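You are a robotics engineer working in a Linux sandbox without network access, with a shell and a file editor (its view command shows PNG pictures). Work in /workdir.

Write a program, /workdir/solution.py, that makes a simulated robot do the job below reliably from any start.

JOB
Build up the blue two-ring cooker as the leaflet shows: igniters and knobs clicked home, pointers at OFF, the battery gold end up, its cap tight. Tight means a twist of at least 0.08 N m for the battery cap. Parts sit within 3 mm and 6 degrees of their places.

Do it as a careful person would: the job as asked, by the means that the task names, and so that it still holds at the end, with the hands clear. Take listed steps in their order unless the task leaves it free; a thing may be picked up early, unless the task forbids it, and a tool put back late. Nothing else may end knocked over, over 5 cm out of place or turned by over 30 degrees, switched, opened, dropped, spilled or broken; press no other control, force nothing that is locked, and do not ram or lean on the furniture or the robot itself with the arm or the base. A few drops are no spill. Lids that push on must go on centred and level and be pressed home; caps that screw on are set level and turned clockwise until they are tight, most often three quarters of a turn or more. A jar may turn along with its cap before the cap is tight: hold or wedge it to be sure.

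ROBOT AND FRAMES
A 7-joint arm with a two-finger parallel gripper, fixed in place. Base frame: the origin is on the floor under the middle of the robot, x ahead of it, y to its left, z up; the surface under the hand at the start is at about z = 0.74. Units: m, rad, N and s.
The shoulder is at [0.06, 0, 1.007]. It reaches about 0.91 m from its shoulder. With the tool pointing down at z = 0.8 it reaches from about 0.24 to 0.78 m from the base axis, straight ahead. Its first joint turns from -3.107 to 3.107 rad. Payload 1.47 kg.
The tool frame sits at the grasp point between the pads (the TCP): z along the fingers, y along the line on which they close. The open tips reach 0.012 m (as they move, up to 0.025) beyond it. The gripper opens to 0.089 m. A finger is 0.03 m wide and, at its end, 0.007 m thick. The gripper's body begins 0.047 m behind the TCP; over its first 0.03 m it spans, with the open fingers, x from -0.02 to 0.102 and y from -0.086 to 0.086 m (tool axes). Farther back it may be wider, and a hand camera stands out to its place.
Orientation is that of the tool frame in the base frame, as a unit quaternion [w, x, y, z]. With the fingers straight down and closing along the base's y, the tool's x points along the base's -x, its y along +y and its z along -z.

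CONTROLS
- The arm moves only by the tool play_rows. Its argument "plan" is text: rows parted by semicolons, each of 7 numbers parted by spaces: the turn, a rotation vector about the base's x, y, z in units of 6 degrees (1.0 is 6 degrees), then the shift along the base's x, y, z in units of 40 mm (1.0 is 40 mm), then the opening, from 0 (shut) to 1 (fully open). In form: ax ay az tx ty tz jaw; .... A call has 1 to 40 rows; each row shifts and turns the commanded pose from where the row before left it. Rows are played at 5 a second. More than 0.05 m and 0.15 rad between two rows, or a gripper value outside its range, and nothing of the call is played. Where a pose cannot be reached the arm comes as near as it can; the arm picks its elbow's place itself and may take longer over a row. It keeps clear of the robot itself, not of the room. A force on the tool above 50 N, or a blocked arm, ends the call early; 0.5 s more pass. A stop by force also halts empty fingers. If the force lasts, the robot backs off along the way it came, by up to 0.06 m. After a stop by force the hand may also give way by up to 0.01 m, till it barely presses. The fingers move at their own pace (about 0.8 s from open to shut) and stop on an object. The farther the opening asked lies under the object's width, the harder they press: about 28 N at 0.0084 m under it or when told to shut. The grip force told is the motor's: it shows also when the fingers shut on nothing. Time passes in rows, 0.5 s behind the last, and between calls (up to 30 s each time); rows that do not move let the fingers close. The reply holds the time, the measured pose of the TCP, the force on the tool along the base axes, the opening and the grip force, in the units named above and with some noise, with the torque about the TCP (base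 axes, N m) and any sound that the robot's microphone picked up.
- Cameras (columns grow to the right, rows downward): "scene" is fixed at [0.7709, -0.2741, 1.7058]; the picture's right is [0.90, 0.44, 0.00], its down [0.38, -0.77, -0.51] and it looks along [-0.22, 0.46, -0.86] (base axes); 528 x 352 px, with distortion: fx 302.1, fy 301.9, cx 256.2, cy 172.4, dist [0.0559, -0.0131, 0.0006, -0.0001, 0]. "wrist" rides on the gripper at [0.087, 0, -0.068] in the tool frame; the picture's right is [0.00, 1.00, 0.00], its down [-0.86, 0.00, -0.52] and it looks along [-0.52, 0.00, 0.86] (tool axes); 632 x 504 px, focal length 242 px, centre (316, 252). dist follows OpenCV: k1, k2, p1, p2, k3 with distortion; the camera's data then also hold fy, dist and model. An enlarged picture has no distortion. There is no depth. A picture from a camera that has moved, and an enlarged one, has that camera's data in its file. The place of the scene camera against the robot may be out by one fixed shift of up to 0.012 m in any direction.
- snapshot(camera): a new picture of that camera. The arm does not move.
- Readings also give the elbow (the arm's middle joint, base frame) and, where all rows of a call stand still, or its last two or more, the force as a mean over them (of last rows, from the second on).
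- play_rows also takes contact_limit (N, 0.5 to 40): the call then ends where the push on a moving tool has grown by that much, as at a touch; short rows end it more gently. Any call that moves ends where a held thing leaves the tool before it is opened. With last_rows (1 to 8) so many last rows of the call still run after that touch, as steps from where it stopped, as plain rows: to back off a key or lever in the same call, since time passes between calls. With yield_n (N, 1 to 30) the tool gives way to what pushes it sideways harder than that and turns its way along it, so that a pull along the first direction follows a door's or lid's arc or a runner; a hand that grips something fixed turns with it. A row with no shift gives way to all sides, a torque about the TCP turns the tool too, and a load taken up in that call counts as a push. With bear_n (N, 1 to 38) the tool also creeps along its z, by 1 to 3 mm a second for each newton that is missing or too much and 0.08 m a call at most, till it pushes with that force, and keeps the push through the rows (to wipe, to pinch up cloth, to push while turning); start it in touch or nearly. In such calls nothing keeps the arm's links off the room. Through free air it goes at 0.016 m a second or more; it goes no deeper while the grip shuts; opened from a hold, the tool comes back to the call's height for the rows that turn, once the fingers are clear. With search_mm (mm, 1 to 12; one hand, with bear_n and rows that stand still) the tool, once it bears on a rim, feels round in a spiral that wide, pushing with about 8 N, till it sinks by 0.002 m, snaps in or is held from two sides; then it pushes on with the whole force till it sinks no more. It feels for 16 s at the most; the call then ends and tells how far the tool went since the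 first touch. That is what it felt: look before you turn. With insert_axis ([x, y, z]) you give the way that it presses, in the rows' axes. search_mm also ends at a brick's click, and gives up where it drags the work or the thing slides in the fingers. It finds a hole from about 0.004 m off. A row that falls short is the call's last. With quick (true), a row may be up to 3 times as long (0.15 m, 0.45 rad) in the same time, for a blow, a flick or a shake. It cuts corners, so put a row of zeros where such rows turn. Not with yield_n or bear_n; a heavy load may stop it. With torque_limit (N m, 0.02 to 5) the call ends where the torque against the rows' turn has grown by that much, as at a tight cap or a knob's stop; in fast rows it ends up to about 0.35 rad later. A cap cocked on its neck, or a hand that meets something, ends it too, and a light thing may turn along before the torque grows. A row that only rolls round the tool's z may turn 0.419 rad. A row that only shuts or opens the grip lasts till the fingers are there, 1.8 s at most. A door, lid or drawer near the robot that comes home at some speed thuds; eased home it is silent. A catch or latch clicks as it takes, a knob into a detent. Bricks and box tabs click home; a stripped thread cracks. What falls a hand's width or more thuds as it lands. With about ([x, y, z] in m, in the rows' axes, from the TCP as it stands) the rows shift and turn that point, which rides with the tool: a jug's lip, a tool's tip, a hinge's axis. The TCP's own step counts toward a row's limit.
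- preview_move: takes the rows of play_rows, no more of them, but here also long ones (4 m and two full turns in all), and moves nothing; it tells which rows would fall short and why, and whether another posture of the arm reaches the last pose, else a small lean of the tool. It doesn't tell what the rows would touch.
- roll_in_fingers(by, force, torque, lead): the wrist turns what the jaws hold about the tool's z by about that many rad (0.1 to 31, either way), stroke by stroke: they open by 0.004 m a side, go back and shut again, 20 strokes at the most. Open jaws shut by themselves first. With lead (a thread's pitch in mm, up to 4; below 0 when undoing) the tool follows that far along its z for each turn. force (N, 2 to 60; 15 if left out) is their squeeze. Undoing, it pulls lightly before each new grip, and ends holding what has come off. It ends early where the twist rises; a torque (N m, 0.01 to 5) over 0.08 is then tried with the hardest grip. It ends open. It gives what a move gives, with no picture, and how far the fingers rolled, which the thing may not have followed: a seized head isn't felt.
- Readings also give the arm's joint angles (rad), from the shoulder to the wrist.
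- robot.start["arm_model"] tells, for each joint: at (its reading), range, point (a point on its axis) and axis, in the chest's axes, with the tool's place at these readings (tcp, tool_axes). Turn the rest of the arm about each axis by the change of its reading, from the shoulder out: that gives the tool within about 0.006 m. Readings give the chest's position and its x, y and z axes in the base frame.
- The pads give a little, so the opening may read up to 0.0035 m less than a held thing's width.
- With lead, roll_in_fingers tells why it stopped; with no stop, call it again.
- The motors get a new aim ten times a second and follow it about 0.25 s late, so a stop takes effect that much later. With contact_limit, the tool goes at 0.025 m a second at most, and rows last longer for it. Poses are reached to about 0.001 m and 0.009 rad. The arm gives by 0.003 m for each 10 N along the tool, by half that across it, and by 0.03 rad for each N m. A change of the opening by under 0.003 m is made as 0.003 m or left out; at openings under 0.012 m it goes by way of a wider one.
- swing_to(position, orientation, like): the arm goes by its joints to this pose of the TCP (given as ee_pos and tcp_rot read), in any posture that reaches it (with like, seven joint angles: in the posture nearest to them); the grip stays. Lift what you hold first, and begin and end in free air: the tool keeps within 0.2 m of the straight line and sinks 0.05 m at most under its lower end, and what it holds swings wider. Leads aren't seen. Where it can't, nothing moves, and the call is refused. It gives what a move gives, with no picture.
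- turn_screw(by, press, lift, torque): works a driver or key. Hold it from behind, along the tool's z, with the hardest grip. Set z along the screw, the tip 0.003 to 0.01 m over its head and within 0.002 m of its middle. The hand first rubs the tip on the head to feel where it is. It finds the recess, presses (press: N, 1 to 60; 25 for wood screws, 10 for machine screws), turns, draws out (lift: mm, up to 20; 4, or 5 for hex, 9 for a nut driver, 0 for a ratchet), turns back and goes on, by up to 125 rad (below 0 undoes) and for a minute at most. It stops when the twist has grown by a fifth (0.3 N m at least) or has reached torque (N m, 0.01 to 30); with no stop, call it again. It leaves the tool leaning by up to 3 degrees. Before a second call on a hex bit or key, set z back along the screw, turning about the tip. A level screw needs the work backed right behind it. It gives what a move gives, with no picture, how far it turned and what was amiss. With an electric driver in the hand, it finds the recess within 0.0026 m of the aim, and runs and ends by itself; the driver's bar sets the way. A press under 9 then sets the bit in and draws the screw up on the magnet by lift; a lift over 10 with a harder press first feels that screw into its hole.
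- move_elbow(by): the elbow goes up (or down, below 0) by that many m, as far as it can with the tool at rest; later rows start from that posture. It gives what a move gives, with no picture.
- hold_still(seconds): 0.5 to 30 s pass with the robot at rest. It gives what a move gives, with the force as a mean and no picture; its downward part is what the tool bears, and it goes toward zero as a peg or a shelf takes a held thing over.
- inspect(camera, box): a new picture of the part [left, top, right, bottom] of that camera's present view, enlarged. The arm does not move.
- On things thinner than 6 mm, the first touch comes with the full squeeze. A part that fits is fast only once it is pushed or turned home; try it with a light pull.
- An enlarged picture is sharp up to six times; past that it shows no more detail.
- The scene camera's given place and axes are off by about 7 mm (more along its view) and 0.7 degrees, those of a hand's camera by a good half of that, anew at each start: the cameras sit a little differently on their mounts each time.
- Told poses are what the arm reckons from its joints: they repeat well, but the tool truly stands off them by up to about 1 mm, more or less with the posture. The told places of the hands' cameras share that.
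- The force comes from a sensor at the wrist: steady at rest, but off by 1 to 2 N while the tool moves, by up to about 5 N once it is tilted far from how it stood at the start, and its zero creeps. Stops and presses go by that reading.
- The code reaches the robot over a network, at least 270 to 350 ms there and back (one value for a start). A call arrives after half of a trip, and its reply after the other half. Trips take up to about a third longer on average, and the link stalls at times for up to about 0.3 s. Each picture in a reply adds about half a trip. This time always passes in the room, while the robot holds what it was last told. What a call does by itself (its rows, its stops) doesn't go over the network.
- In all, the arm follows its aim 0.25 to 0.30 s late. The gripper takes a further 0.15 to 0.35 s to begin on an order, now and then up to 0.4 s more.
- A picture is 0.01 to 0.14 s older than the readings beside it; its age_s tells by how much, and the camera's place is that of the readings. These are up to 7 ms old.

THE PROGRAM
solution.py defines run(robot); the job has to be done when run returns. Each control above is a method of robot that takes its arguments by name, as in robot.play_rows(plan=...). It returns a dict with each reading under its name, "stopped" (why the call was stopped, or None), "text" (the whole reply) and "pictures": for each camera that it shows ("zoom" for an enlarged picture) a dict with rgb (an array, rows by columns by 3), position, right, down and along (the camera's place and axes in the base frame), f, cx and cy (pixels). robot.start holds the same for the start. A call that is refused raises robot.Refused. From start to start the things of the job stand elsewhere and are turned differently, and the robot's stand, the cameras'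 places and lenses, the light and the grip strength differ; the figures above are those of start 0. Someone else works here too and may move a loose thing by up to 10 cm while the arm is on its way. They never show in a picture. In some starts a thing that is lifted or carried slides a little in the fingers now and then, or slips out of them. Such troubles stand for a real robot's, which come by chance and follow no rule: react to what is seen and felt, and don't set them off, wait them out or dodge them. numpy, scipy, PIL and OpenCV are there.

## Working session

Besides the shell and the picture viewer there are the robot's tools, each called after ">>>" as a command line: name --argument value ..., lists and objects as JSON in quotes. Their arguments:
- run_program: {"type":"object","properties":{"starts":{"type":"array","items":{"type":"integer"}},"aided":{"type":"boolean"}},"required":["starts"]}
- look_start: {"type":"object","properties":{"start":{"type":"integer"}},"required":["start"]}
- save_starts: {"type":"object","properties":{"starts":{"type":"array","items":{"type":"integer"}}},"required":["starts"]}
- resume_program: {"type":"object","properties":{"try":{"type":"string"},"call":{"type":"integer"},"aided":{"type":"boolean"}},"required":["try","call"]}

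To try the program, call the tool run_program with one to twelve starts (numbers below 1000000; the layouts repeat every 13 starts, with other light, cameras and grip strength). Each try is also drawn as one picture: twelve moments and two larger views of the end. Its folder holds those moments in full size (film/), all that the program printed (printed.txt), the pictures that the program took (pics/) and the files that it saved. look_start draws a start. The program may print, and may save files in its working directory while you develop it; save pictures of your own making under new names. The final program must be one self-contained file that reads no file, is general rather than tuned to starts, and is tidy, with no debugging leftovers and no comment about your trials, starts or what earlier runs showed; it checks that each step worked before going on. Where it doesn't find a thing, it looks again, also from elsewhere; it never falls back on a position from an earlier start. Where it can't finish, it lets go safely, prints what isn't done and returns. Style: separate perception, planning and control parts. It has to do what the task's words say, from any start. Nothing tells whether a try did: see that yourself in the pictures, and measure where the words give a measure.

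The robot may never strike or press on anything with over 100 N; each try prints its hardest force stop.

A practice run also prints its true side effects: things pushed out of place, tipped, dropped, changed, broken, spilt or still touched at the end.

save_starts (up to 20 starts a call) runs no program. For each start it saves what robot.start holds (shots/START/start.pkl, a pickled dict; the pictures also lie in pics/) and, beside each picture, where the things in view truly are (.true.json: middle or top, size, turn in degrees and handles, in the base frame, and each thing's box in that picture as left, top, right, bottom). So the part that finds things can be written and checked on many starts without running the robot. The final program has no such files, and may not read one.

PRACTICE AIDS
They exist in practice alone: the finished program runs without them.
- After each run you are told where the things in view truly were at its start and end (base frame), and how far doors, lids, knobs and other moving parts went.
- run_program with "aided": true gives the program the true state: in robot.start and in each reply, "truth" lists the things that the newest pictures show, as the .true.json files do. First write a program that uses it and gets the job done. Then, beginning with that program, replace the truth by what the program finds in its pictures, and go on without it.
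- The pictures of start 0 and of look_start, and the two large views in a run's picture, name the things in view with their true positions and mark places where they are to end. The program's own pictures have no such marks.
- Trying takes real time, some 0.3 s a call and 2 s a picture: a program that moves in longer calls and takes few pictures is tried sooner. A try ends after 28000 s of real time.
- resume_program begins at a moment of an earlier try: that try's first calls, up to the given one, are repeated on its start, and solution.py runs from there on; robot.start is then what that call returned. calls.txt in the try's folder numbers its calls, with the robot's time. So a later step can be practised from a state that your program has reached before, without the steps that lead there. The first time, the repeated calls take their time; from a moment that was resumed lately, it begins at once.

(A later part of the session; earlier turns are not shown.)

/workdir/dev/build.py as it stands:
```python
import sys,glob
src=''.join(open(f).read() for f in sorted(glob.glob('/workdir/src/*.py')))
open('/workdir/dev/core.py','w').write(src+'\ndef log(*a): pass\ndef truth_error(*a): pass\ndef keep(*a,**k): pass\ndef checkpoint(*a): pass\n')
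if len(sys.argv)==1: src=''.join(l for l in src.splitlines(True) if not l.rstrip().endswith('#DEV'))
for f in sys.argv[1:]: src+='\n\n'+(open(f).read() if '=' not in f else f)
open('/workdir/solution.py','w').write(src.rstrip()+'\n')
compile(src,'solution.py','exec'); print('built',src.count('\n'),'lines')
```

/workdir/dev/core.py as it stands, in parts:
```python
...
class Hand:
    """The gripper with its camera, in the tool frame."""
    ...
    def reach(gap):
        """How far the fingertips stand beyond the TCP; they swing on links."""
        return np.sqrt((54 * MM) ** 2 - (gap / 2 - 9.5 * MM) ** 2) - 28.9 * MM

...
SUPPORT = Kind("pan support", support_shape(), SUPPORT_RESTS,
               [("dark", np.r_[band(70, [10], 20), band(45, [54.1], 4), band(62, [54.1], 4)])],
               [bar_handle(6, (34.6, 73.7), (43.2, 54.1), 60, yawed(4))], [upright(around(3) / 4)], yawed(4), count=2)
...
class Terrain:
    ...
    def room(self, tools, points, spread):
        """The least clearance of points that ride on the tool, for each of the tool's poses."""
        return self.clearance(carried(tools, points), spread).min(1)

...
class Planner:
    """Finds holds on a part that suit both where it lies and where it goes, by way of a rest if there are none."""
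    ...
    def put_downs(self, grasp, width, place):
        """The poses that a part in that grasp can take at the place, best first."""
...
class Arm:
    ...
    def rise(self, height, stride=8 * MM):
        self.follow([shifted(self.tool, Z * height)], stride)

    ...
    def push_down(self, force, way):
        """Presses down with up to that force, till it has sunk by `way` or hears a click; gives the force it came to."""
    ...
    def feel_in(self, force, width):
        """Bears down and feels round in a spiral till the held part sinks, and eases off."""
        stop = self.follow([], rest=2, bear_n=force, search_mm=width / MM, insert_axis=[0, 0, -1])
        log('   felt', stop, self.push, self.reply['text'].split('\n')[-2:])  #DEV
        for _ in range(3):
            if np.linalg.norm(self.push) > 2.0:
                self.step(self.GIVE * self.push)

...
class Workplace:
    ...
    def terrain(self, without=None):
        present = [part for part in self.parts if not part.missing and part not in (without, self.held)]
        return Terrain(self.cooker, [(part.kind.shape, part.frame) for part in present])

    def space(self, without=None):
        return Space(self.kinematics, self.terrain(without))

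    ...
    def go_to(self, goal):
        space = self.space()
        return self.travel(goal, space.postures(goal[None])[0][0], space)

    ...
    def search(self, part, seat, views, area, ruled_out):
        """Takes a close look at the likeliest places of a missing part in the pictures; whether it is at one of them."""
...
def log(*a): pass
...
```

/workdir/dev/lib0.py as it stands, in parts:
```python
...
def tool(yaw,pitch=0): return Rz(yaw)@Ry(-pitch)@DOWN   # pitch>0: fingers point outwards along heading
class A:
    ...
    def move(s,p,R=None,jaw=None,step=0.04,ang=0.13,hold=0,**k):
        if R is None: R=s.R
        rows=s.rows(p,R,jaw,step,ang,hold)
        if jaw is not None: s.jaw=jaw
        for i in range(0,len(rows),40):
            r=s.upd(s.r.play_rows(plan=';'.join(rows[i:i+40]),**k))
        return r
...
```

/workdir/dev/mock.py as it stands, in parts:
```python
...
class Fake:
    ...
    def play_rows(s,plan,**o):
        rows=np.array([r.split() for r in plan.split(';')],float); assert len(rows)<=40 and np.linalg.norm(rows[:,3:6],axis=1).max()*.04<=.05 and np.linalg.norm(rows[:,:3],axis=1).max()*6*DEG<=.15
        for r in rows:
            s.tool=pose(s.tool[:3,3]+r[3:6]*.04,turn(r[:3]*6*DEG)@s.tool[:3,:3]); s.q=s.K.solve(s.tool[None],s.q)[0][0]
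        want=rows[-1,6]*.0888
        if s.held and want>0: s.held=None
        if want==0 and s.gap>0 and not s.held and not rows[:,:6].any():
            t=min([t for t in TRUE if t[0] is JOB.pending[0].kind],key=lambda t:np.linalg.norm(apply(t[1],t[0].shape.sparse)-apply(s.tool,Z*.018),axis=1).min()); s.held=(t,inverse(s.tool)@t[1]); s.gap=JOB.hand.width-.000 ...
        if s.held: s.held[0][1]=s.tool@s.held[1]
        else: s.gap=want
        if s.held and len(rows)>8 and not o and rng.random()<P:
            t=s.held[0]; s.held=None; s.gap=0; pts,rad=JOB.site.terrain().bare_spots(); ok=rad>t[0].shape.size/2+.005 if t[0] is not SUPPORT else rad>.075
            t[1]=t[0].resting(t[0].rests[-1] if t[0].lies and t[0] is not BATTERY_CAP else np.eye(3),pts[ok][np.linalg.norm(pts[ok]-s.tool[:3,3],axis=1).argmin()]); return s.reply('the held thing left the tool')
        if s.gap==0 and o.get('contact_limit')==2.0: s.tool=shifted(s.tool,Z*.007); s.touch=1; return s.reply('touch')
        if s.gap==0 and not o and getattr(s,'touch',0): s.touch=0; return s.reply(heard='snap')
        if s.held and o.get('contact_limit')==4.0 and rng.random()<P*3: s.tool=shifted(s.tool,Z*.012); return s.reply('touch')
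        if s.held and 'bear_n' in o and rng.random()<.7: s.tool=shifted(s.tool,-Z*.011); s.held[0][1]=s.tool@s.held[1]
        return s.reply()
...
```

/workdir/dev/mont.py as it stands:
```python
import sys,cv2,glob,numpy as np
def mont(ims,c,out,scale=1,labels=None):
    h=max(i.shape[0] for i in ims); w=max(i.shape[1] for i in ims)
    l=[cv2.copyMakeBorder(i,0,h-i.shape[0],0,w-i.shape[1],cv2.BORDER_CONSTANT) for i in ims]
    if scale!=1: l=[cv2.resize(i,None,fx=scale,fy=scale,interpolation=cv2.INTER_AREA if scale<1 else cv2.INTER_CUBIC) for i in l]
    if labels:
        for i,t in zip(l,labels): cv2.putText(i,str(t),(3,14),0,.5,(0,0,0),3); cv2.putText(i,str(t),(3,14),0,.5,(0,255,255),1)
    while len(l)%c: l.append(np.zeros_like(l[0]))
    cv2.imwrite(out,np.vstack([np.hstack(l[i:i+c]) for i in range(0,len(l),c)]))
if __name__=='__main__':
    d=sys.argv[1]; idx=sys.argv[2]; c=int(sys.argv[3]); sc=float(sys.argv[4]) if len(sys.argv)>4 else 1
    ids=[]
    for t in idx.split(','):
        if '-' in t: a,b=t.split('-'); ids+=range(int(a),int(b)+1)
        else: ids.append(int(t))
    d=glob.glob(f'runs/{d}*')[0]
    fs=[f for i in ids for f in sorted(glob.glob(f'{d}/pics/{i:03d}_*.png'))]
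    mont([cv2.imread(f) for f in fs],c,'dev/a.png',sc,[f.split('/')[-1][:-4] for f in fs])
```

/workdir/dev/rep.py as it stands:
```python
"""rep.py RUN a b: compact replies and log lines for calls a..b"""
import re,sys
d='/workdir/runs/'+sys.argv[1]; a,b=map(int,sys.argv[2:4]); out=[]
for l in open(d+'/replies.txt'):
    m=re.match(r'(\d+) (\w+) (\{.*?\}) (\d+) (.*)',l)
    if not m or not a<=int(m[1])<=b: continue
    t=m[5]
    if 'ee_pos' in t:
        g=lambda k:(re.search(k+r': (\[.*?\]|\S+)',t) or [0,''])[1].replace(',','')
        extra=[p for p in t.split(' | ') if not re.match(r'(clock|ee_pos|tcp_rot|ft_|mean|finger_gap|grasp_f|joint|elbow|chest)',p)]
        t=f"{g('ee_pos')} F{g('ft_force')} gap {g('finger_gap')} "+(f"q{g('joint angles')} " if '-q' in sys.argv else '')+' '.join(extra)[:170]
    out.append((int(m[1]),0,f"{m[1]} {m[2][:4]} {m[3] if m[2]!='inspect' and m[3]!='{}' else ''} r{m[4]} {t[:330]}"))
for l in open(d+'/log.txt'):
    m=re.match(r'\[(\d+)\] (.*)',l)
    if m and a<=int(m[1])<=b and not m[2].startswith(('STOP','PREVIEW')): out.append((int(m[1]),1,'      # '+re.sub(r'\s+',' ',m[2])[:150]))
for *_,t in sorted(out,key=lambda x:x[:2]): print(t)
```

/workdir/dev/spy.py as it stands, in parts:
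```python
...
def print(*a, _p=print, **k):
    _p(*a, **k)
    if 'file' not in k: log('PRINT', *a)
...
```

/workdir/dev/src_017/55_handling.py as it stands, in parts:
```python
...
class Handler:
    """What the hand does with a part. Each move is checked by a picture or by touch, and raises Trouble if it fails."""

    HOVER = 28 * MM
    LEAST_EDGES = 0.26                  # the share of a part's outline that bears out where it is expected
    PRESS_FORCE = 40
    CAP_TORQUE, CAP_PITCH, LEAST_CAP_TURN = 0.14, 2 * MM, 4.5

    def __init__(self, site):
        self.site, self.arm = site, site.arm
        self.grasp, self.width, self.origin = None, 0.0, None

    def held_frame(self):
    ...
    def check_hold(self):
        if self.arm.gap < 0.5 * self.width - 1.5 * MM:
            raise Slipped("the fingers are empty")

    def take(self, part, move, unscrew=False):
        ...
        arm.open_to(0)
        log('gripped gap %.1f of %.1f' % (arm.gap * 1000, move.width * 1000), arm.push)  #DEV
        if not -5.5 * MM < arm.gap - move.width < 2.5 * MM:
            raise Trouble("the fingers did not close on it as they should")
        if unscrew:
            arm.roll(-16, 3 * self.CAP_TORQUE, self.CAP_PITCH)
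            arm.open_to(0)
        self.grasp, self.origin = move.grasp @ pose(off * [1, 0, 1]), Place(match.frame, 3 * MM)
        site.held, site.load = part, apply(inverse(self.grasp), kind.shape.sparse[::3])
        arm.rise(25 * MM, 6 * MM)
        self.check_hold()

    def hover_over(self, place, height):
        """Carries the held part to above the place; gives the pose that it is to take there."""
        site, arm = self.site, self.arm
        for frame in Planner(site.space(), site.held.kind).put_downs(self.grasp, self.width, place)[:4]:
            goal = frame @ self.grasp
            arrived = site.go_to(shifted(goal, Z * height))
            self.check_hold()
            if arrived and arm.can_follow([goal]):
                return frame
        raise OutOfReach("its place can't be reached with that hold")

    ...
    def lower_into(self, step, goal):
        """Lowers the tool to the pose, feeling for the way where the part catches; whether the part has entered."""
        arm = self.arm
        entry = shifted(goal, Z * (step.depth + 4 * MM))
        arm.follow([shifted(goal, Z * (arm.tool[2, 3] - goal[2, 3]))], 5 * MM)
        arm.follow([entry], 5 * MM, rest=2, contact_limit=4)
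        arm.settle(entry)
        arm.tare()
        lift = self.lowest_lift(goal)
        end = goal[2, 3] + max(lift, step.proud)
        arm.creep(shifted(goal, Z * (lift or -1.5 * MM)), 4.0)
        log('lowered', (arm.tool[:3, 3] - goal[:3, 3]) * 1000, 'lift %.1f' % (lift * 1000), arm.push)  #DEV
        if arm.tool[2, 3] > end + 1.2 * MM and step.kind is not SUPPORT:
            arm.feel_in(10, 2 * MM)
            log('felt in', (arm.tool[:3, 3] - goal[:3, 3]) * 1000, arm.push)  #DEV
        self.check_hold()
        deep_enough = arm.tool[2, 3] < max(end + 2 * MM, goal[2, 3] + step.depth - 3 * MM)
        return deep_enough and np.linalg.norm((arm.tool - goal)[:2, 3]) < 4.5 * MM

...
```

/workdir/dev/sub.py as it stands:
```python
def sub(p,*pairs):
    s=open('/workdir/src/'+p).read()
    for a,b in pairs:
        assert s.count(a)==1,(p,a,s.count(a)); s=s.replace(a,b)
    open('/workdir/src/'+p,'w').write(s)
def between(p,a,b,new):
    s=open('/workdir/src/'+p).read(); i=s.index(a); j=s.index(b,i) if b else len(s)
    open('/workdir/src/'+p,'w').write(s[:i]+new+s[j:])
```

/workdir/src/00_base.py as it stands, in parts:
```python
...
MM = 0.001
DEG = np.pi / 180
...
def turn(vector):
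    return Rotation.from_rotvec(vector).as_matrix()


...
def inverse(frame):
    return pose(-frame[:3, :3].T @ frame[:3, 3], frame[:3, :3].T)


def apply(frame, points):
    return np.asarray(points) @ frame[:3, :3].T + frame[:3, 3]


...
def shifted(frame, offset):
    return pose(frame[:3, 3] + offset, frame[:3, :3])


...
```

```bash
cd /workdir; python3 dev/rep.py 017_start38 455 545 | cut -c1-260; python3 dev/build.py; cd dev; export OMP_NUM_THREADS=1 OPENBLAS_NUM_THREADS=1; cp core.py /tmp/core_a.py; (python3 m1.py 017 > /tmp/m1.txt 2>&1; python3 h5.py > /tmp/h5.txt 2>&1; python3 t9.py > /tmp/t9.txt 2>&1) > /dev/null 2>&1 &
```

```text
455 play  r6 [0.5513 0.3116 0.9151] F[0.0 0.2 0.5] gap 0.013 
456 prev  r14 every row is in reach
457 play  r13 [0.4516 0.4293 0.9146] F[-0.3 0.2 0.8] gap 0.0889 
458 insp  r1 2.23 times; it has an f, cx and cy of its own
459 prev  r14 every row is in reach
460 play  r13 [0.5681 0.3667 0.979] F[-0.1 0.4 0.4] gap 0.0889 
461 insp  r1 2.23 times; it has an f, cx and cy of its own
      # measure pan support e 0.61 c 0.79 moved [-0.3 0.4 0.4] <est-true [-0.1 1.5 0.8] tilt 0/0>
      # misfit 0.8 -0.2 0.3 [-0.8 0.5 -0.2]
      # ===== 9 right pan support clock 912.0
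462 prev  r14 every row is in reach
463 play  r13 [0.827 0.1352 0.9017] F[0.0 0.1 0.0] gap 0.0889 
464 insp  r1 2.23 times; it has an f, cx and cy of its own
465 prev  r16 every row is in reach
466 play  r29 [0.8102 0.1436 0.8877] F[-0.5 -0.4 0.5] gap 0.0889 
467 insp  r1 2.23 times; it has an f, cx and cy of its own
      # measure pan support e 0.68 c 0.81 moved [ 0. -0.1 0.2] <est-true [0.6 1. 0. ] tilt 0/0>
      # move seat cost 0.2 w 6 tilt 22
468 prev  r9 every row is in reach
469 play  r8 [0.8412 0.0506 0.8618] F[-0.7 0.4 0.9] gap 0.013 
470 prev  r1 would fall short: row 1 (row 1: the arm is stretched; short by 0.01 m and 0.0 rad; no clear posture reaches the last pose from here; it does with the tool turned by [0.332, -0.401, 0.0] rad about the base axes)
      # PRINT right pan support: the arm does not get there
471 play  r2 [0.8412 0.0511 0.8614] F[0.0 0.0 0.1] gap 0.013 
472 play  r6 [0.8408 0.0512 0.9063] F[-0.2 0.1 0.4] gap 0.013 
473 prev  r9 every row is in reach
474 play  r8 [0.8317 0.0431 0.8959] F[-0.2 0.1 0.2] gap 0.0886 
475 insp  r1 2.23 times; it has an f, cx and cy of its own
476 prev  r12 every row is in reach
477 play  r11 [0.8115 0.1169 0.8967] F[-0.3 -0.1 0.8] gap 0.0886 
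478 insp  r1 2.23 times; it has an f, cx and cy of its own
      # measure pan support e 0.68 c 0.92 moved [-0. 0.1 0.4] <est-true [0.5 1. 0.4] tilt 0/0>
      # move seat cost 0.2 w 6 tilt 23
479 prev  r30 every row is in reach
480 play  r29 [0.8422 0.0524 0.8622] F[-0.1 -0.1 0.6] gap 0.0137 
481 prev  r1 every row is in reach
482 insp  r1 2.39 times; it has an f, cx and cy of its own
      # hover e 0.71 shift [-0.5 -0.1 -0.1] <est-true [0.1 0.9 0.3] tilt 0/0>
483 play  r2 [0.8423 0.052 0.8621] F[-0.2 0.0 0.2] gap 0.0137 
484 play {'contact_limit': 4.0} r11 [0.853 0.0632 0.8181] F[0.0 0.2 0.7] gap 0.0137 
485 play {'contact_limit': 3.0} r8 [0.853 0.0635 0.8156] F[-0.1 0.2 0.1] gap 0.0137 out of reach, approached as far as the arm can: row 4 (row 4: the arm is stretched; short by 0.003 m and 0.0 rad)
      # at grasp [ 1.5 1.5 -5.5] [ 0.1 0.2 -0.1]
486 play  r7 [0.8398 0.0511 0.8614] F[-0.3 -0.1 0.5] gap 0.0137 
      # PRINT right pan support: the fingers met something on their way
487 play  r2 [0.8399 0.0512 0.8615] F[-0.2 -0.2 0.7] gap 0.0137 
488 play  r6 [0.8406 0.0507 0.9066] F[0.2 0.2 0.5] gap 0.0137 
489 prev  r11 every row is in reach
490 play  r19 [0.8223 0.1678 0.8874] F[-0.2 0.1 0.3] gap 0.0889 
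491 insp  r1 2.24 times; it has an f, cx and cy of its own
492 prev  r23 every row is in reach
493 play  r22 [0.831 0.0212 0.8805] F[-0.3 -0.2 0.1] gap 0.0889 
494 insp  r1 2.21 times; it has an f, cx and cy of its own
      # measure pan support e 0.69 c 0.80 moved [-0.1 -0.1 0.6] <est-true [0.5 0.9 1. ] tilt 0/0>
      # move seat cost 0.5 w 6 tilt 38
495 prev  r13 every row is in reach
496 play  r12 [0.8296 0.0408 0.85] F[-0.2 -0.3 0.3] gap 0.013 
497 prev  r1 every row is in reach
498 insp  r1 2.03 times; it has an f, cx and cy of its own
      # hover e 0.69 shift [ 0.1 -0.1 -0. ] <est-true [0.6 0.8 1. ] tilt 0/0>
499 play  r2 [0.8295 0.0409 0.8496] F[0.2 0.0 0.7] gap 0.013 
500 play {'contact_limit': 4.0} r11 [0.8523 0.0597 0.8123] F[-0.1 -0.1 0.9] gap 0.013 
501 play {'contact_limit': 3.0} r7 [0.8542 0.0637 0.8066] F[-0.6 0.1 0.6] gap 0.013 
      # at grasp [-0.4 -1. -0.6] [-0.8 0.1 -0.1]
502 play  r2 [0.8545 0.0634 0.8068] F[0.3 -0.8 0.7] gap 0.0061 
      # gripped gap 6.1 of 6.0 [ 0.1 -0.8 0. ]
503 play  r5 [0.8549 0.0635 0.831] F[0.0 0.2 -2.4] gap 0.0061 
504 prev  r12 every row is in reach
505 play  r14 [0.6761 0.1747 0.9048] F[-0.1 -1.4 1.0] gap 0.0 stops so far: 1, the hardest at 73 N stopped in row 14: the force on the tool passed its limit at 73 N (the readings are from after the stop); the commanded pose is now t
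506 play  r3 [0.6749 0.1753 0.9985] F[-0.2 0.0 -3.2] gap 0.0 stops so far: 1, the hardest at 73 N
507 swin {'position': [0.6701885691291266, 0.18251007161323562, 1.0], 'orientation': [-0.22744703171983435, 0.669123771117018, 0.6700373490125443, 0.22713691381239454], 'like': [0.015335368282842831, 0.504304572794098, 0.08400310220477679, 1.3949605704643482, 
      # swing
508 prev  r1 every row is in reach
509 play  r4 [0.6691 0.1834 0.8899] F[-0.4 1.7 -3.0] gap 0.0 stops so far: 1, the hardest at 73 N
      # PRINT right pan support: the fingers are empty
510 play  r2 [0.6701 0.1829 0.8908] F[-0.2 0.0 -1.3] gap 0.013 stops so far: 1, the hardest at 73 N
511 play  r6 [0.6702 0.1821 0.9362] F[0.2 0.0 0.6] gap 0.013 stops so far: 1, the hardest at 73 N
      # ===== 7 small burner cap clock 1018.6
512 prev  r5 every row is in reach
513 play  r4 [0.6446 0.1422 0.8797] F[-0.2 -0.2 0.5] gap 0.0886 stops so far: 1, the hardest at 73 N
514 insp  r1 4.39 times; it has an f, cx and cy of its own
515 prev  r13 every row is in reach
516 play  r12 [0.6636 0.2173 0.9414] F[0.0 0.1 0.5] gap 0.0886 stops so far: 1, the hardest at 73 N
517 insp  r1 4.45 times; it has an f, cx and cy of its own
      # measure small burner cap e 0.70 c 0.64 moved [1.1 2. 0.1] <est-true [0.5 1.8 0. ] tilt 1/0>
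      # misfit 0.8 0.3 0.6 [-0.2 0.8 0.3]
      # ===== 9 right pan support clock 1025.2
518 prev  r9 every row is in reach
519 play  r8 [0.6522 0.1398 0.9881] F[-0.1 0.2 1.0] gap 0.0886 stops so far: 1, the hardest at 73 N
520 insp  r1 1.84 times; it has an f, cx and cy of its own
521 prev  r19 every row is in reach
522 play  r18 [0.6635 0.2051 1.0119] F[-0.2 -0.1 0.7] gap 0.0886 stops so far: 1, the hardest at 73 N
523 insp  r1 1.84 times; it has an f, cx and cy of its own
524 prev  r7 every row is in reach
525 play  r11 [0.6444 0.2318 1.0133] F[0.3 0.0 1.1] gap 0.0886 stops so far: 1, the hardest at 73 N
526 insp  r1 1.84 times; it has an f, cx and cy of its own
      # search pan support ['0.68/0.69'] <est-true [ 0.4 2.1 -0.7] tilt 3/3>
527 prev  r7 every row is in reach
528 play  r11 [0.6647 0.1467 0.9641] F[0.0 -0.1 0.2] gap 0.0886 stops so far: 1, the hardest at 73 N
529 insp  r1 2.24 times; it has an f, cx and cy of its own
530 prev  r23 every row is in reach
531 play  r22 [0.6755 0.2469 0.9788] F[-0.1 -0.2 0.7] gap 0.0886 stops so far: 1, the hardest at 73 N
532 insp  r1 2.23 times; it has an f, cx and cy of its own
      # measure pan support e 0.61 c 0.78 moved [-0.4 -0.5 0.1] <est-true [ 0. 1.6 -0.7] tilt 3/3>
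      # move seat cost 0.0 w 6 tilt 3
533 prev  r15 every row is in reach
534 play  r14 [0.6636 0.1629 0.9254] F[0.3 -0.2 0.8] gap 0.013 stops so far: 1, the hardest at 73 N
535 prev  r1 every row is in reach
536 insp  r1 1.74 times; it has an f, cx and cy of its own
      # hover e 0.66 shift [-0.3 0.1 -0. ] <est-true [-0.3 1.7 -0.7] tilt 3/3>
537 play  r2 [0.6637 0.1627 0.9254] F[0.4 -0.2 0.4] gap 0.013 stops so far: 1, the hardest at 73 N
538 play {'contact_limit': 4.0} r11 [0.6633 0.1658 0.8784] F[0.0 0.2 0.7] gap 0.013 stops so far: 1, the hardest at 73 N
539 play {'contact_limit': 3.0} r7 [0.6636 0.1658 0.8704] F[0.2 0.0 0.7] gap 0.013 stops so far: 1, the hardest at 73 N
      # at grasp [-0. -0. 0.4] [-0.2 0.2 0.3]
540 play  r2 [0.6636 0.1659 0.8707] F[-0.1 -0.3 0.7] gap 0.0061 stops so far: 1, the hardest at 73 N
      # gripped gap 6.1 of 6.0 [-0.5 -0.1 0.3]
541 play  r5 [0.6637 0.166 0.8955] F[-0.1 -0.1 -3.0] gap 0.0061 stops so far: 1, the hardest at 73 N
542 prev  r20 every row is in reach
543 play  r20 [0.6211 0.241 0.9029] F[-0.2 -0.5 -2.5] gap 0.0061 stops so far: 1, the hardest at 73 N
544 prev  r1 every row is in reach
545 insp  r1 1.31 times; it has an f, cx and cy of its own
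      # hold e 0.62 shift [-0.4 -0.4 0. ] turn [ 0. -0.2 -0.1] <est-true [0.7 1.1 0.3] tilt 0/0>
      # fixture [ 0.1 0.9 -0. ]
built 2092 lines
```

```bash
cd /workdir; python3 - <<'E'
import re,glob,collections,numpy as np
S=collections.defaultdict(list)
for f in sorted(glob.glob('runs/01[67]*/log.txt')):
    step=None; L=open(f).read().split('\n')
    for i,l in enumerate(L):
        if '=====' in l: step=int(l.split()[2])
        m=re.search(r'\] lowered \[(.*?)\] lift (\S+)',l)
        if m:
            v=np.array(m[1].split(),float); S[step].append(v[2]-float(m[2]))
            nx=' '.join(L[i+1:i+5])
            m2=re.search(r'felt in \[(.*?)\]',nx)
            if m2: print(f[5:16],step,v,m[2],'->',m2[1],re.sub(r'\s+',' ',re.search(r'felt (.*?)\[',nx)[1])[:110])
for s,v in sorted(S.items()): print(s,np.round(np.sort(v),1))
E
```

```text
016_start13 0 [0.2 0.2 5.9] 0.0 -> -0.  -0.3  0.3 stopped in row 2: it sank and bears again, or is held from two sides; the commanded pose is now the measured o
016_start13 4 [ 0.8 -0.3  9.6] 0.0 ->  0.2  0.7 -0.8 stopped in row 2: it sank and bears again, or is held from two sides; the commanded pose is now the measured o
016_start13 5 [0.1 0.2 3.3] 0.0 -> -1.9 -0.5 -1.5 stopped in row 2: it sank and bears again, or is held from two sides; the commanded pose is now the measured o
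016_start13 12 [-0.1  0.5  8.2] 0.0 -> 0.4 0.5 1.5 None 
016_start13 13 [-0.7 -0.3  7.5] 0.0 -> -1.6 -0.3 -0.4 stopped in row 2: it sank and bears again, or is held from two sides; the commanded pose is now the measured o
016_start15 12 [-0.2 -0.5  6.8] 0.0 -> -1.1 -0.5 -0.2 stopped in row 2: it sank and bears again, or is held from two sides; the commanded pose is now the measured o
016_start15 13 [-0.  -0.3  8.1] 0.0 -> -1.  -0.9  0.3 stopped in row 2: it sank and bears again, or is held from two sides; the commanded pose is now the measured o
016_start20 1 [-0.2 -0.1  5.7] 0.0 -> -0.4 -0.4  1.4 None 
016_start20 3 [ 0.4 -0.   5.1] 0.4 -> -2.  -0.3  1.6 stopped in row 2: it sank and bears again, or is held from two sides; the commanded pose is now the measured o
016_start20 4 [ 0.8 -0.2 10.2] 0.0 -> -0.2  0.2 -0.4 None 
016_start21 0 [0.4 0.9 5.3] 0.0 -> 0.4 0.4 0.8 None 
016_start23 0 [-0.4  0.   6.2] 0.0 -> -1.6 -1.1  0.5 stopped in row 2: it sank and bears again, or is held from two sides; the commanded pose is now the measured o
016_start23 1 [0.5 0.  6. ] 0.0 -> -0.2  0.5  0.5 stopped in row 2: it sank and bears again, or is held from two sides; the commanded pose is now the measured o
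016_start23 3 [-0.5 -0.1  5.3] 0.0 -> -0.6  0.4 -0.7 None 
016_start23 13 [ 0.7 -0.4  9. ] 0.0 -> -1.9  0.1  0.2 stopped in row 2: it sank and bears again, or is held from two sides; the commanded pose is now the measured o
017_start26 0 [ 0.3 -0.4  5.7] 0.0 ->  0.2 -0.7  1.3 None 
017_start26 1 [-0.4  0.5  5.8] 0.0 -> -0.6  1.2  1.  stopped in row 2: it sank and bears again, or is held from two sides; the commanded pose is now the measured o
017_start26 13 [0.4 0.2 8.4] 0.0 -> -0.2  0.   1.2 stopped in row 2: it sank and bears again, or is held from two sides; the commanded pose is now the measured o
017_start27 0 [0.3 0.3 6. ] 0.0 -> -0.1 -1.1  0.6 stopped in row 2: it sank and bears again, or is held from two sides; the commanded pose is now the measured o
017_start27 1 [-0.2  0.7  6.3] 1.0 -> -1.  -0.1  1.3 stopped in row 2: it sank and bears again, or is held from two sides; the commanded pose is now the measured o
017_start27 2 [-0.6  0.3  5.3] 0.0 -> -1.1 -0.6 -0.5 stopped in row 2: it sank and bears again, or is held from two sides; the commanded pose is now the measured o
017_start27 3 [-0.5  0.   5. ] 0.0 -> -1.  0. -1. stopped in row 2: it sank and bears again, or is held from two sides; the commanded pose is now the measured o
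017_start27 5 [0.5 0.1 8.9] 0.0 -> -2.1  0.4 -1.5 stopped in row 2: it sank and bears again, or is held from two sides; the commanded pose is now the measured o
017_start27 12 [ 0.  -0.4  9.3] 0.0 -> -0.5 -0.3  1.4 stopped in row 2: it sank and bears again, or is held from two sides; the commanded pose is now the measured o
017_start27 13 [-0.5 -0.3  7.6] 0.0 -> -2.  -0.8 -0.5 stopped in row 2: it sank and bears again, or is held from two sides; the commanded pose is now the measured o
017_start28 0 [ 0.4 -0.2  6. ] 0.0 ->  0.1 -0.8  1.  stopped in row 2: it sank and bears again, or is held from two sides; the commanded pose is now the measured o
017_start28 5 [0.2 0.1 8.8] 0.0 ->  1.2 -1.6 -6.2 stopped in row 2: it sank and bears again, or is held from two sides; the commanded pose is now the measured o
017_start29 1 [0.  1.3 5.6] 0.0 -> 0.7 1.2 0.8 stopped in row 2: it sank and bears again, or is held from two sides; the commanded pose is now the measured o
017_start29 11 [-0.4 -0.2  6. ] 0.0 -> -0.6 -0.1  4.3 None 
017_start30 1 [-0.2  0.4  5.5] 0.0 -> -0.9  1.2  0.7 stopped in row 2: it sank and bears again, or is held from two sides; the commanded pose is now the measured o
017_start30 5 [ 0.1 -0.   3.7] 0.0 -> -0.5 -0.9 -1.3 None 
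017_start30 12 [ 0.2 -0.5  9. ] 0.0 -> -0.1 -0.8  1.3 stopped in row 2: it sank and bears again, or is held from two sides; the commanded pose is now the measured o
017_start30 13 [0.2 0.  8.4] 0.0 -> -1.1 -0.3  0.6 stopped in row 2: it sank and bears again, or is held from two sides; the commanded pose is now the measured o
017_start31 0 [ 0.2 -0.5  7.1] 0.3 -> -0.2 -2.3  1.1 stopped in row 2: it sank and bears again, or is held from two sides; the commanded pose is now the measured o
017_start31 1 [-0.5  0.3  6.2] 0.0 -> -1.1  1.5  0.9 stopped in row 2: it sank and bears again, or is held from two sides; the commanded pose is now the measured o
017_start32 4 [ 0.2 -0.3  2.9] 0.0 ->  0.9 -0.7 -1.9 None 
017_start32 5 [ 1.1 -0.3  8.9] 0.0 ->  0.5 -1.  -0.9 stopped in row 2: it sank and bears again, or is held from two sides; the commanded pose is now the measured o
017_start32 6 [ 1.1 -0.5  1.7] 0.0 -> -1.2 -1.7  0.5 None 
017_start32 12 [ 0.6 -0.   8.7] 0.0 ->  0.4 -0.6  0.8 None 
017_start32 13 [ 0.7 -0.   8.7] 0.0 -> -0.6 -0.6  0.7 stopped in row 2: it sank and bears again, or is held from two sides; the commanded pose is now the measured o
017_start33 3 [-0.   0.7  3.8] 0.0 -> -3.2  0.8  0.5 stopped in row 2: the force on the tool passed its limit at 52 N (the readings are from after the stop); the c
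017_start33 13 [-0.4  0.2  8.5] 0.0 -> -0.6  0.3  0.9 stopped in row 2: it sank and bears again, or is held from two sides; the commanded pose is now the measured o
017_start35 13 [ 0.3 -0.   8.1] 0.0 -> -1.2 -0.1  0.  stopped in row 2: it sank and bears again, or is held from two sides; the commanded pose is now the measured o
017_start36 0 [0.8 0.1 6.3] 0.0 -> 1.1 0.1 0.4 stopped in row 2: it sank and bears again, or is held from two sides; the commanded pose is now the measured o
017_start36 1 [0.7 0.4 6.2] 0.0 -> 0.3 1.4 0.7 stopped in row 2: it sank and bears again, or is held from two sides; the commanded pose is now the measured o
017_start36 4 [-0.4 -0.3  9.6] 0.0 ->  0.3  0.1 -0.9 stopped in row 2: it sank and bears again, or is held from two sides; the commanded pose is now the measured o
017_start36 5 [0.5 0.7 3.8] 0.0 -> 0.1 0.5 0.1 None 
017_start36 13 [ 0.6 -0.2  8.5] 0.0 -> 0.3 0.5 1.  stopped in row 2: it sank and bears again, or is held from two sides; the commanded pose is now the measured o
017_start37 0 [-0.   0.3  5.4] 0.0 -> -0.3 -0.2  0.3 stopped in row 2: it sank and bears again, or is held from two sides; the commanded pose is now the measured o
017_start37 2 [-0.7  0.   4.9] 0.0 -> -0.8  0.2 -0.9 stopped in row 2: it sank and bears again, or is held from two sides; the commanded pose is now the measured o
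017_start37 6 [-0.1 -0.2  3.1] 0.1 -> -1.9  2.1 -1.  None 
017_start37 7 [-0.3 -0.4  4.3] 0.5 -> -1.8  2.5 -0.1 None 
017_start37 12 [-0.3  0.7  8.4] 0.0 -> -1.8  0.1  0.2 stopped in row 2: it sank and bears again, or is held from two sides; the commanded pose is now the measured o
017_start37 13 [ 0.1 -0.1  7. ] 0.0 ->  0.1  0.7 -0.2 None 
017_start38 1 [0.  0.3 6.6] 0.0 -> -0.7  0.4  1.1 stopped in row 2: it sank and bears again, or is held from two sides; the commanded pose is now the measured o
017_start38 2 [ 0.2 -0.   6. ] 0.0 -> -0.4 -0.5 -0.4 stopped in row 2: it sank and bears again, or is held from two sides; the commanded pose is now the measured o
017_start38 7 [ 0.5 -0.5  5. ] 0.0 ->  0.2 -2.9  0.4 None 
017_start38 12 [0.4 0.6 8.9] 0.0 -> -0.1 -0.2  0.8 stopped in row 2: it sank and bears again, or is held from two sides; the commanded pose is now the measured o
017_start38 13 [ 0.4 -0.6  8.1] 0.0 -> -0.5 -0.3  0.9 stopped in row 2: it sank and bears again, or is held from two sides; the commanded pose is now the measured o
0 [-0.5  0.4  0.5  0.9  1.1  1.2  1.3  1.4  1.8  5.3  5.4  5.7  5.9  6.
  6.   6.2  6.3  6.8]
1 [0.6 0.7 0.7 0.8 0.8 1.2 1.2 1.3 5.3 5.5 5.6 5.7 5.8 6.  6.2 6.2 6.6]
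2 [-1.  -0.7 -0.6 -0.5 -0.5 -0.3 -0.3 -0.2 -0.2 -0.1 -0.1  0.   0.1  0.1
  4.9  5.3  6. ]
3 [-0.9 -0.6 -0.6 -0.6 -0.3 -0.3 -0.3 -0.1  0.1  0.1  0.2  0.2  0.2  3.8
  4.7  5.   5.3]
4 [-0.6 -0.5 -0.3 -0.3 -0.2 -0.1 -0.   0.  -0.   0.2  0.4  0.4  0.5  2.9
  9.6  9.6 10.2]
5 [-0.5 -0.4 -0.2 -0.2 -0.2  0.   0.   0.   0.1  0.3  0.5  3.3  3.7  3.8
  8.8  8.9  8.9]
6 [-0.6 -0.2  0.   0.   0.   0.1  0.1  0.1  0.3  0.3  0.4  0.4  0.5  0.5
  0.8  1.7  3. ]
7 [-0.7 -0.5 -0.5 -0.4 -0.2 -0.1  0.   0.3  0.4  0.4  0.4  0.5  0.6  0.6
  0.8  3.8  5. ]
8 [-0.9 -0.6 -0.6 -0.6 -0.5 -0.5 -0.5 -0.4 -0.4 -0.4 -0.4 -0.4 -0.3 -0.3
 -0.   0.1  0.2]
9 [-0.7 -0.6 -0.5 -0.5 -0.5 -0.5 -0.5 -0.5 -0.4 -0.4 -0.4 -0.3 -0.2 -0.1
  0.2  0.5  1. ]
10 [-1.2 -0.7 -0.6 -0.6 -0.6 -0.5 -0.5 -0.5 -0.3 -0.2 -0.1 -0.1  0.2  0.2
  0.2  0.4  1.1]
11 [2.4 2.8 2.8 3.  3.1 3.3 3.3 3.4 3.4 3.4 3.5 3.5 3.6 3.8 3.8 4.  6. ]
12 [0.7 0.7 0.7 1.  1.1 1.3 1.3 1.4 1.5 2.4 6.8 8.2 8.4 8.7 8.9 9.  9.3]
13 [0.7 1.  1.2 1.5 1.6 7.  7.5 7.6 8.1 8.1 8.1 8.4 8.4 8.5 8.5 8.7 9. ]
```

```bash
cd /workdir; python3 dev/rep.py 017_start33 280 292 | cut -c1-300; grep -E '^28[56] ' runs/017_start33/replies.txt | cut -c1-1200; cat /tmp/m1.txt
```

```text
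280 play  r1 [0.7045 0.205 0.8826] F[0.2 0.2 -0.2] gap 0.0161 
281 play {'contact_limit': 4} r7 [0.7045 0.2051 0.8602] F[0.2 0.2 -0.3] gap 0.0161 
282 play  r2 [0.7045 0.2051 0.8603] F[0.2 0.3 -0.4] gap 0.0161 
283 play {'contact_limit': 5.0} r3 [0.7048 0.205 0.8543] F[0.3 0.2 -0.1] gap 0.0161 
284 play {'contact_limit': 4.0} r7 [0.7045 0.2055 0.8518] F[-0.2 0.5 -0.3] gap 0.0161 stopped in row 5: the force on the tool changed by as much as was asked; the commanded pose now lies on the row's line, as far along as the tool got
      # lowered [-0. 0.7 3.8] lift 0.0 [-0.4 0.2 0.1]
285 play {'bear_n': 10, 'search_mm': 2.0, 'insert_axis': [0, 0, -1]} r2 [0.7011 0.2055 0.8508] F[0.9 0.0 2.2] gap 0.0161 the tool went since the first touch: [-0.0034, -0.0002, 0.004] stops so far: 1, the hardest at 52 N stopped in row 2: the force on the tool passed its limit at 52 N (the 
      #  felt stopped in row 2: the force on the tool passed its limit at 52 N (the readings are from after the stop); the commanded pose is now the measured 
286 play  r3 [0.7013 0.2056 0.8485] F[1.2 0.1 1.3] gap 0.0161 stops so far: 2, the hardest at 72 N stopped in row 1: the force on the tool passed its limit at 72 N (the readings are from after the stop); the commanded pose is now th
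      # felt in [-3.2 0.8 0.5] [ 1. -0.2 1.7]
287 play  r2 [0.7005 0.2055 0.8468] F[0.4 0.1 3.8] gap 0.0232 stops so far: 2, the hardest at 72 N
288 play  r6 [0.7014 0.2057 0.8926] F[0.0 0.0 -0.1] gap 0.0232 stops so far: 2, the hardest at 72 N
289 prev  r5 every row is in reach
290 play  r4 [0.6819 0.2309 0.9105] F[0.5 0.0 -0.1] gap 0.0883 stops so far: 2, the hardest at 72 N
291 insp  r1 5.66 times; it has an f, cx and cy of its own
292 prev  r17 every row is in reach
285 play_rows {'bear_n': 10, 'search_mm': 2.0, 'insert_axis': [0, 0, -1]} 2 clock: 558.7 | ee_pos: [0.7011, 0.2055, 0.8508] | tcp_rot: [0.025, 0.788, -0.612, 0.063] | ft_force: [0.9, 0.0, 2.2] | mean force: [-0.95, 0.96, 7.01] | ft_torque: [0.0, 0.1, -0.01] | finger_gap: 0.0161 | grasp_force: 27.8 | joint angles: [0.435, 0.812, -0.133, 1.21, -0.04, 1.1, 1.682] | elbow: [0.288, 0.0982, 1.1709] | joints allow a turn about the tool's z of: [1.571, -5.061] | the tool went since the first touch: [-0.0034, -0.0002, 0.004] | chest position: [-0.0001, 0.0, 1.0071] | chest axes: [[1.0, 0.0001, -0.0001], [-0.0001, 1.0, 0.0], [0.0001, 0.0, 1.0]] | stops so far: 1, the hardest at 52 N | stopped in row 2: the force on the tool passed its limit at 52 N (the readings are from after the stop); the commanded pose is now the measured one
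286 play_rows {} 3 clock: 559.6 | ee_pos: [0.7013, 0.2056, 0.8485] | tcp_rot: [0.021, 0.788, -0.612, 0.066] | ft_force: [1.2, 0.1, 1.3] | ft_torque: [-0.04, 0.13, -0.04] | finger_gap: 0.0161 | grasp_force: 28.2 | joint angles: [0.438, 0.806, -0.134, 1.229, -0.044, 1.075, 1.688] | elbow: [0.287, 0.099, 1.1721] | joints allow a turn about the tool's z of: [1.571, -5.061] | chest position: [-0.0004, -0.0001, 1.0071] | chest axes: [[1.0, 0.0, 0.0002], [0.0, 1.0, 0.0001], [-0.0002, -0.0001, 1.0]] | stops so far: 2, the hardest at 72 N | stopped in row 1: the force on the tool passed its limit at 72 N (the readings are from after the stop); the commanded pose is now the measured one
```

```bash
cd /workdir/dev; cat show.py kept.py; python3 show.py 017_start37 208 229 2>&1 | tail -3
```

```text
"""show.py run n [n...]: pictures at or before these calls, with the found outline where one was kept."""
from kept import *
R=Run('/workdir/runs/'+sys.argv[1]); ims=[];L=[]
for n in map(int,sys.argv[2:]):
    m=max(m for m in R.pics if m<=n); v=R.view(m); im=np.ascontiguousarray(v.rgb[...,::-1])
    ks=[k for k in R.kept if 'found' in k and (k['n']==m or (k['tag']=='measure' and k['n']==min([x for x in R.pics if x>m] or [0])))]
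    if ks: draw(v,KINDS[ks[0]['kind']].shape,ks[0]['found'],im)
    ims.append(im); L.append(m)
mont(ims,min(3,len(ims)),'/workdir/dev/a.png',.62,L)
import sys,time,pickle,glob,os; sys.path.insert(0,'/workdir/dev')
from core import *
from mont import mont
np.set_printoptions(precision=1,suppress=True,linewidth=190)
class Run:
    def __init__(s,d):
        s.d=d; s.pics,s.kept=pickle.load(open(d+'/pics.pkl','rb'))
        s.st=pickle.load(open(sorted(glob.glob(d+'/state*.pkl'),key=os.path.getmtime)[-1],'rb'))
        if isinstance(s.st,list): s.states=s.st; s.st=s.st[-1]
        files=[f for f in sorted(glob.glob(d+'/pics/*.png'),key=lambda f:int(os.path.basename(f).split('_')[0])) if not os.path.basename(f).startswith('000_')]
        s.file=dict(zip(sorted(s.pics)[::-1],files[::-1]))
    def view(s,n):
        p=s.pics[n]; rgb=cv2.imread(s.file[n])[...,::-1].copy()
        return View(dict(p['pic'],rgb=rgb),s.st['correction'],s.st['mount'],p['gap'])
    def terrain(s,k,skip=None):
        return Terrain(s.st['cooker'],[(KINDS[i].shape,f) for i,f,h in k['parts'] if not h and f is not None and (skip is None or np.linalg.norm(f[:3,3]-skip[:3,3])>.004 or i!=k['kind'])])
    def err(s,n,kind,frame):
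        names={'large crown': 'large burner crown', 'small crown': 'small burner crown', 'pan support': 'round pan support', 'battery': 'igniter battery', 'igniter': 'spark igniter', 'knob': 'control knob'}
        near=[t for t in s.pics[n]['truth'] or [] if t['name']==names.get(kind.name,kind.name)]
        if not near: return ''
        m=apply(frame,Z*12.85*MM) if kind is IGNITER else kind.middle(frame); t=min(near,key=lambda t:np.linalg.norm(t['centre']-m))
        return f"{(m-t['centre'])*1000} t{angle_between(frame[:3,2],Z)/DEG:.0f}/{t.get('tilt')}"
def draw(view,shape,frame,im=None,col=(0,255,0)):
    if im is None: im=np.ascontiguousarray(view.rgb[...,::-1])
    p,_=shape.outline(apply(inverse(frame),view.eye),shape.size/90)
    for q in view.project(apply(frame,p)): cv2.circle(im,(int(round(q[0])),int(round(q[1]))),1,col,-1)
    return im
```

View /workdir/dev/a.png

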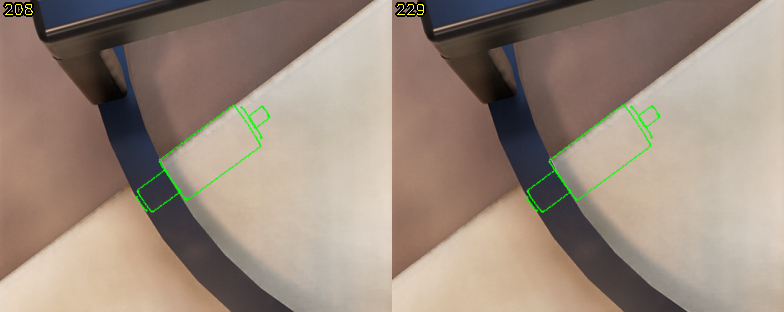

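```bash
cd /workdir/dev; python3 - <<'E'
from sub import *
sub('55_handling.py',
("""    LEAST_EDGES = 0.26 ""","""    TIP = 30 * DEG                      # by which a part may sag in the fingers
    LEAST_EDGES = 0.26 """),
("""        site.held, site.load = part, apply(inverse(self.grasp), kind.shape.sparse[::3])
        arm.rise(25 * MM, 6 * MM)
        self.check_hold()
""","""        pads = Z * (Hand.reach(move.width) - 8 * MM)
        points = apply(inverse(self.grasp), kind.shape.sparse[::5]) - pads
        site.held = part
        site.load = np.vstack([pads + points @ turn(Y * tip) for tip in (-self.TIP, 0, self.TIP)])
        arm.rise(25 * MM, 6 * MM)
        self.check_hold()
"""),
("""        site, arm = self.site, self.arm
        for frame in Planner(site.space(), site.held.kind).put_downs(self.grasp, self.width, place)[:4]:
            goal = frame @ self.grasp
            arrived = site.go_to(shifted(goal, Z * height))
""","""        site, arm, space = self.site, self.arm, self.site.space()
        for frame in Planner(space, site.held.kind).put_downs(self.grasp, self.width, place)[:4]:
            goal = frame @ self.grasp
            clear = 8 * MM - space.terrain.room(goal[None], site.load, 1)[0]
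            arrived = site.go_to(shifted(goal, Z * max(height, clear)))
"""),
("""        if arm.tool[2, 3] > end + 1.2 * MM and step.kind is not SUPPORT:
            arm.feel_in(10, 2 * MM)
""","""        if arm.tool[2, 3] > end + 1.2 * MM:
            arm.push_down(8, arm.tool[2, 3] - end)
            log('eased in', (arm.tool[:3, 3] - goal[:3, 3]) * 1000, arm.push)  #DEV
        if arm.tool[2, 3] > min(end + 3 * MM, goal[2, 3] + step.depth - 0.8 * MM) and step.kind is not SUPPORT:
            arm.feel_in(10, 2 * MM)
"""))
E
sed -i 's/t\[0\].rests\[-1\] if t\[0\].lies and t\[0\] is not BATTERY_CAP else np.eye(3)/(t[0].rests[-1] if rng.random()<.5 and t[0] is not SUPPORT else np.eye(3)) if t[0] is not IGNITER else t[0].rests[-1]/' mock.py; sleep 420; cat /tmp/m1.txt
```

```text
32 372 large burner cap e0.63 c0.71 old [-0.3  1.  -5.4] t1/180 new [-0.1  0.9 -1.1] t180/180 d 4.3 179
32 402 large burner cap e0.72 c0.91 old [-0.   0.7 -4.7] t0/180 new [-0.   0.7 -4.7] t0/180 d 0.0 0
32 716 large burner cap e0.72 c0.41 old [ 0.2  0.8 -4.8] t0/180 new [ 0.2  0.8 -5.1] t0/180 d 0.3 0
37 208 igniter e0.41 c0.57 old [  99.3 -359.1  -72.6] t90/0 new [  99.3 -359.1  -72.6] t90/0 d 0.0 0
37 214 igniter e0.40 c0.58 old [  99.3 -359.2  -72.6] t91/0 new [  99.3 -359.2  -72.6] t91/0 d 0.0 0
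37 229 igniter e0.40 c0.55 old [  99.2 -359.   -72.3] t90/0 new [  99.2 -359.   -72.3] t90/0 d 0.0 0
('battery', True) 26 edges [0.61 0.62 0.68] colours [0.25 0.4  0.45] 0.5s
('battery cap', False) 2 edges [0.02 0.03] colours [0. 0.] 0.8s
('battery cap', True) 28 edges [0.61 0.64 0.65] colours [0.72 0.75 0.76] 0.9s
('igniter', False) 17 edges [0.4  0.4  0.41] colours [0.   0.08 0.32] 0.6s
('igniter', True) 95 edges [0.47 0.47 0.48] colours [0.4 0.4 0.4] 0.6s
('knob', True) 72 edges [0.55 0.55 0.56] colours [0.59 0.66 0.67] 2.8s
('large burner cap', False) 4 edges [0.06 0.72 0.72] colours [0.07 0.08 0.41] 1.0s
('large burner cap', True) 35 edges [0.63 0.73 0.74] colours [0.22 0.27 0.27] 1.1s
('large crown', True) 25 edges [0.55 0.56 0.59] colours [0.4 0.4 0.4] 1.3s
('mixing tube', True) 53 edges [0.68 0.72 0.72] colours [0.35 0.58 0.6 ] 0.6s
('pan support', True) 75 edges [0.61 0.61 0.61] colours [0.53 0.54 0.6 ] 5.0s
('small burner cap', True) 38 edges [0.7  0.73 0.73] colours [0.53 0.55 0.64] 1.1s
('small crown', True) 24 edges [0.57 0.6  0.61] colours [0.4 0.4 0.4] 1.3s
```

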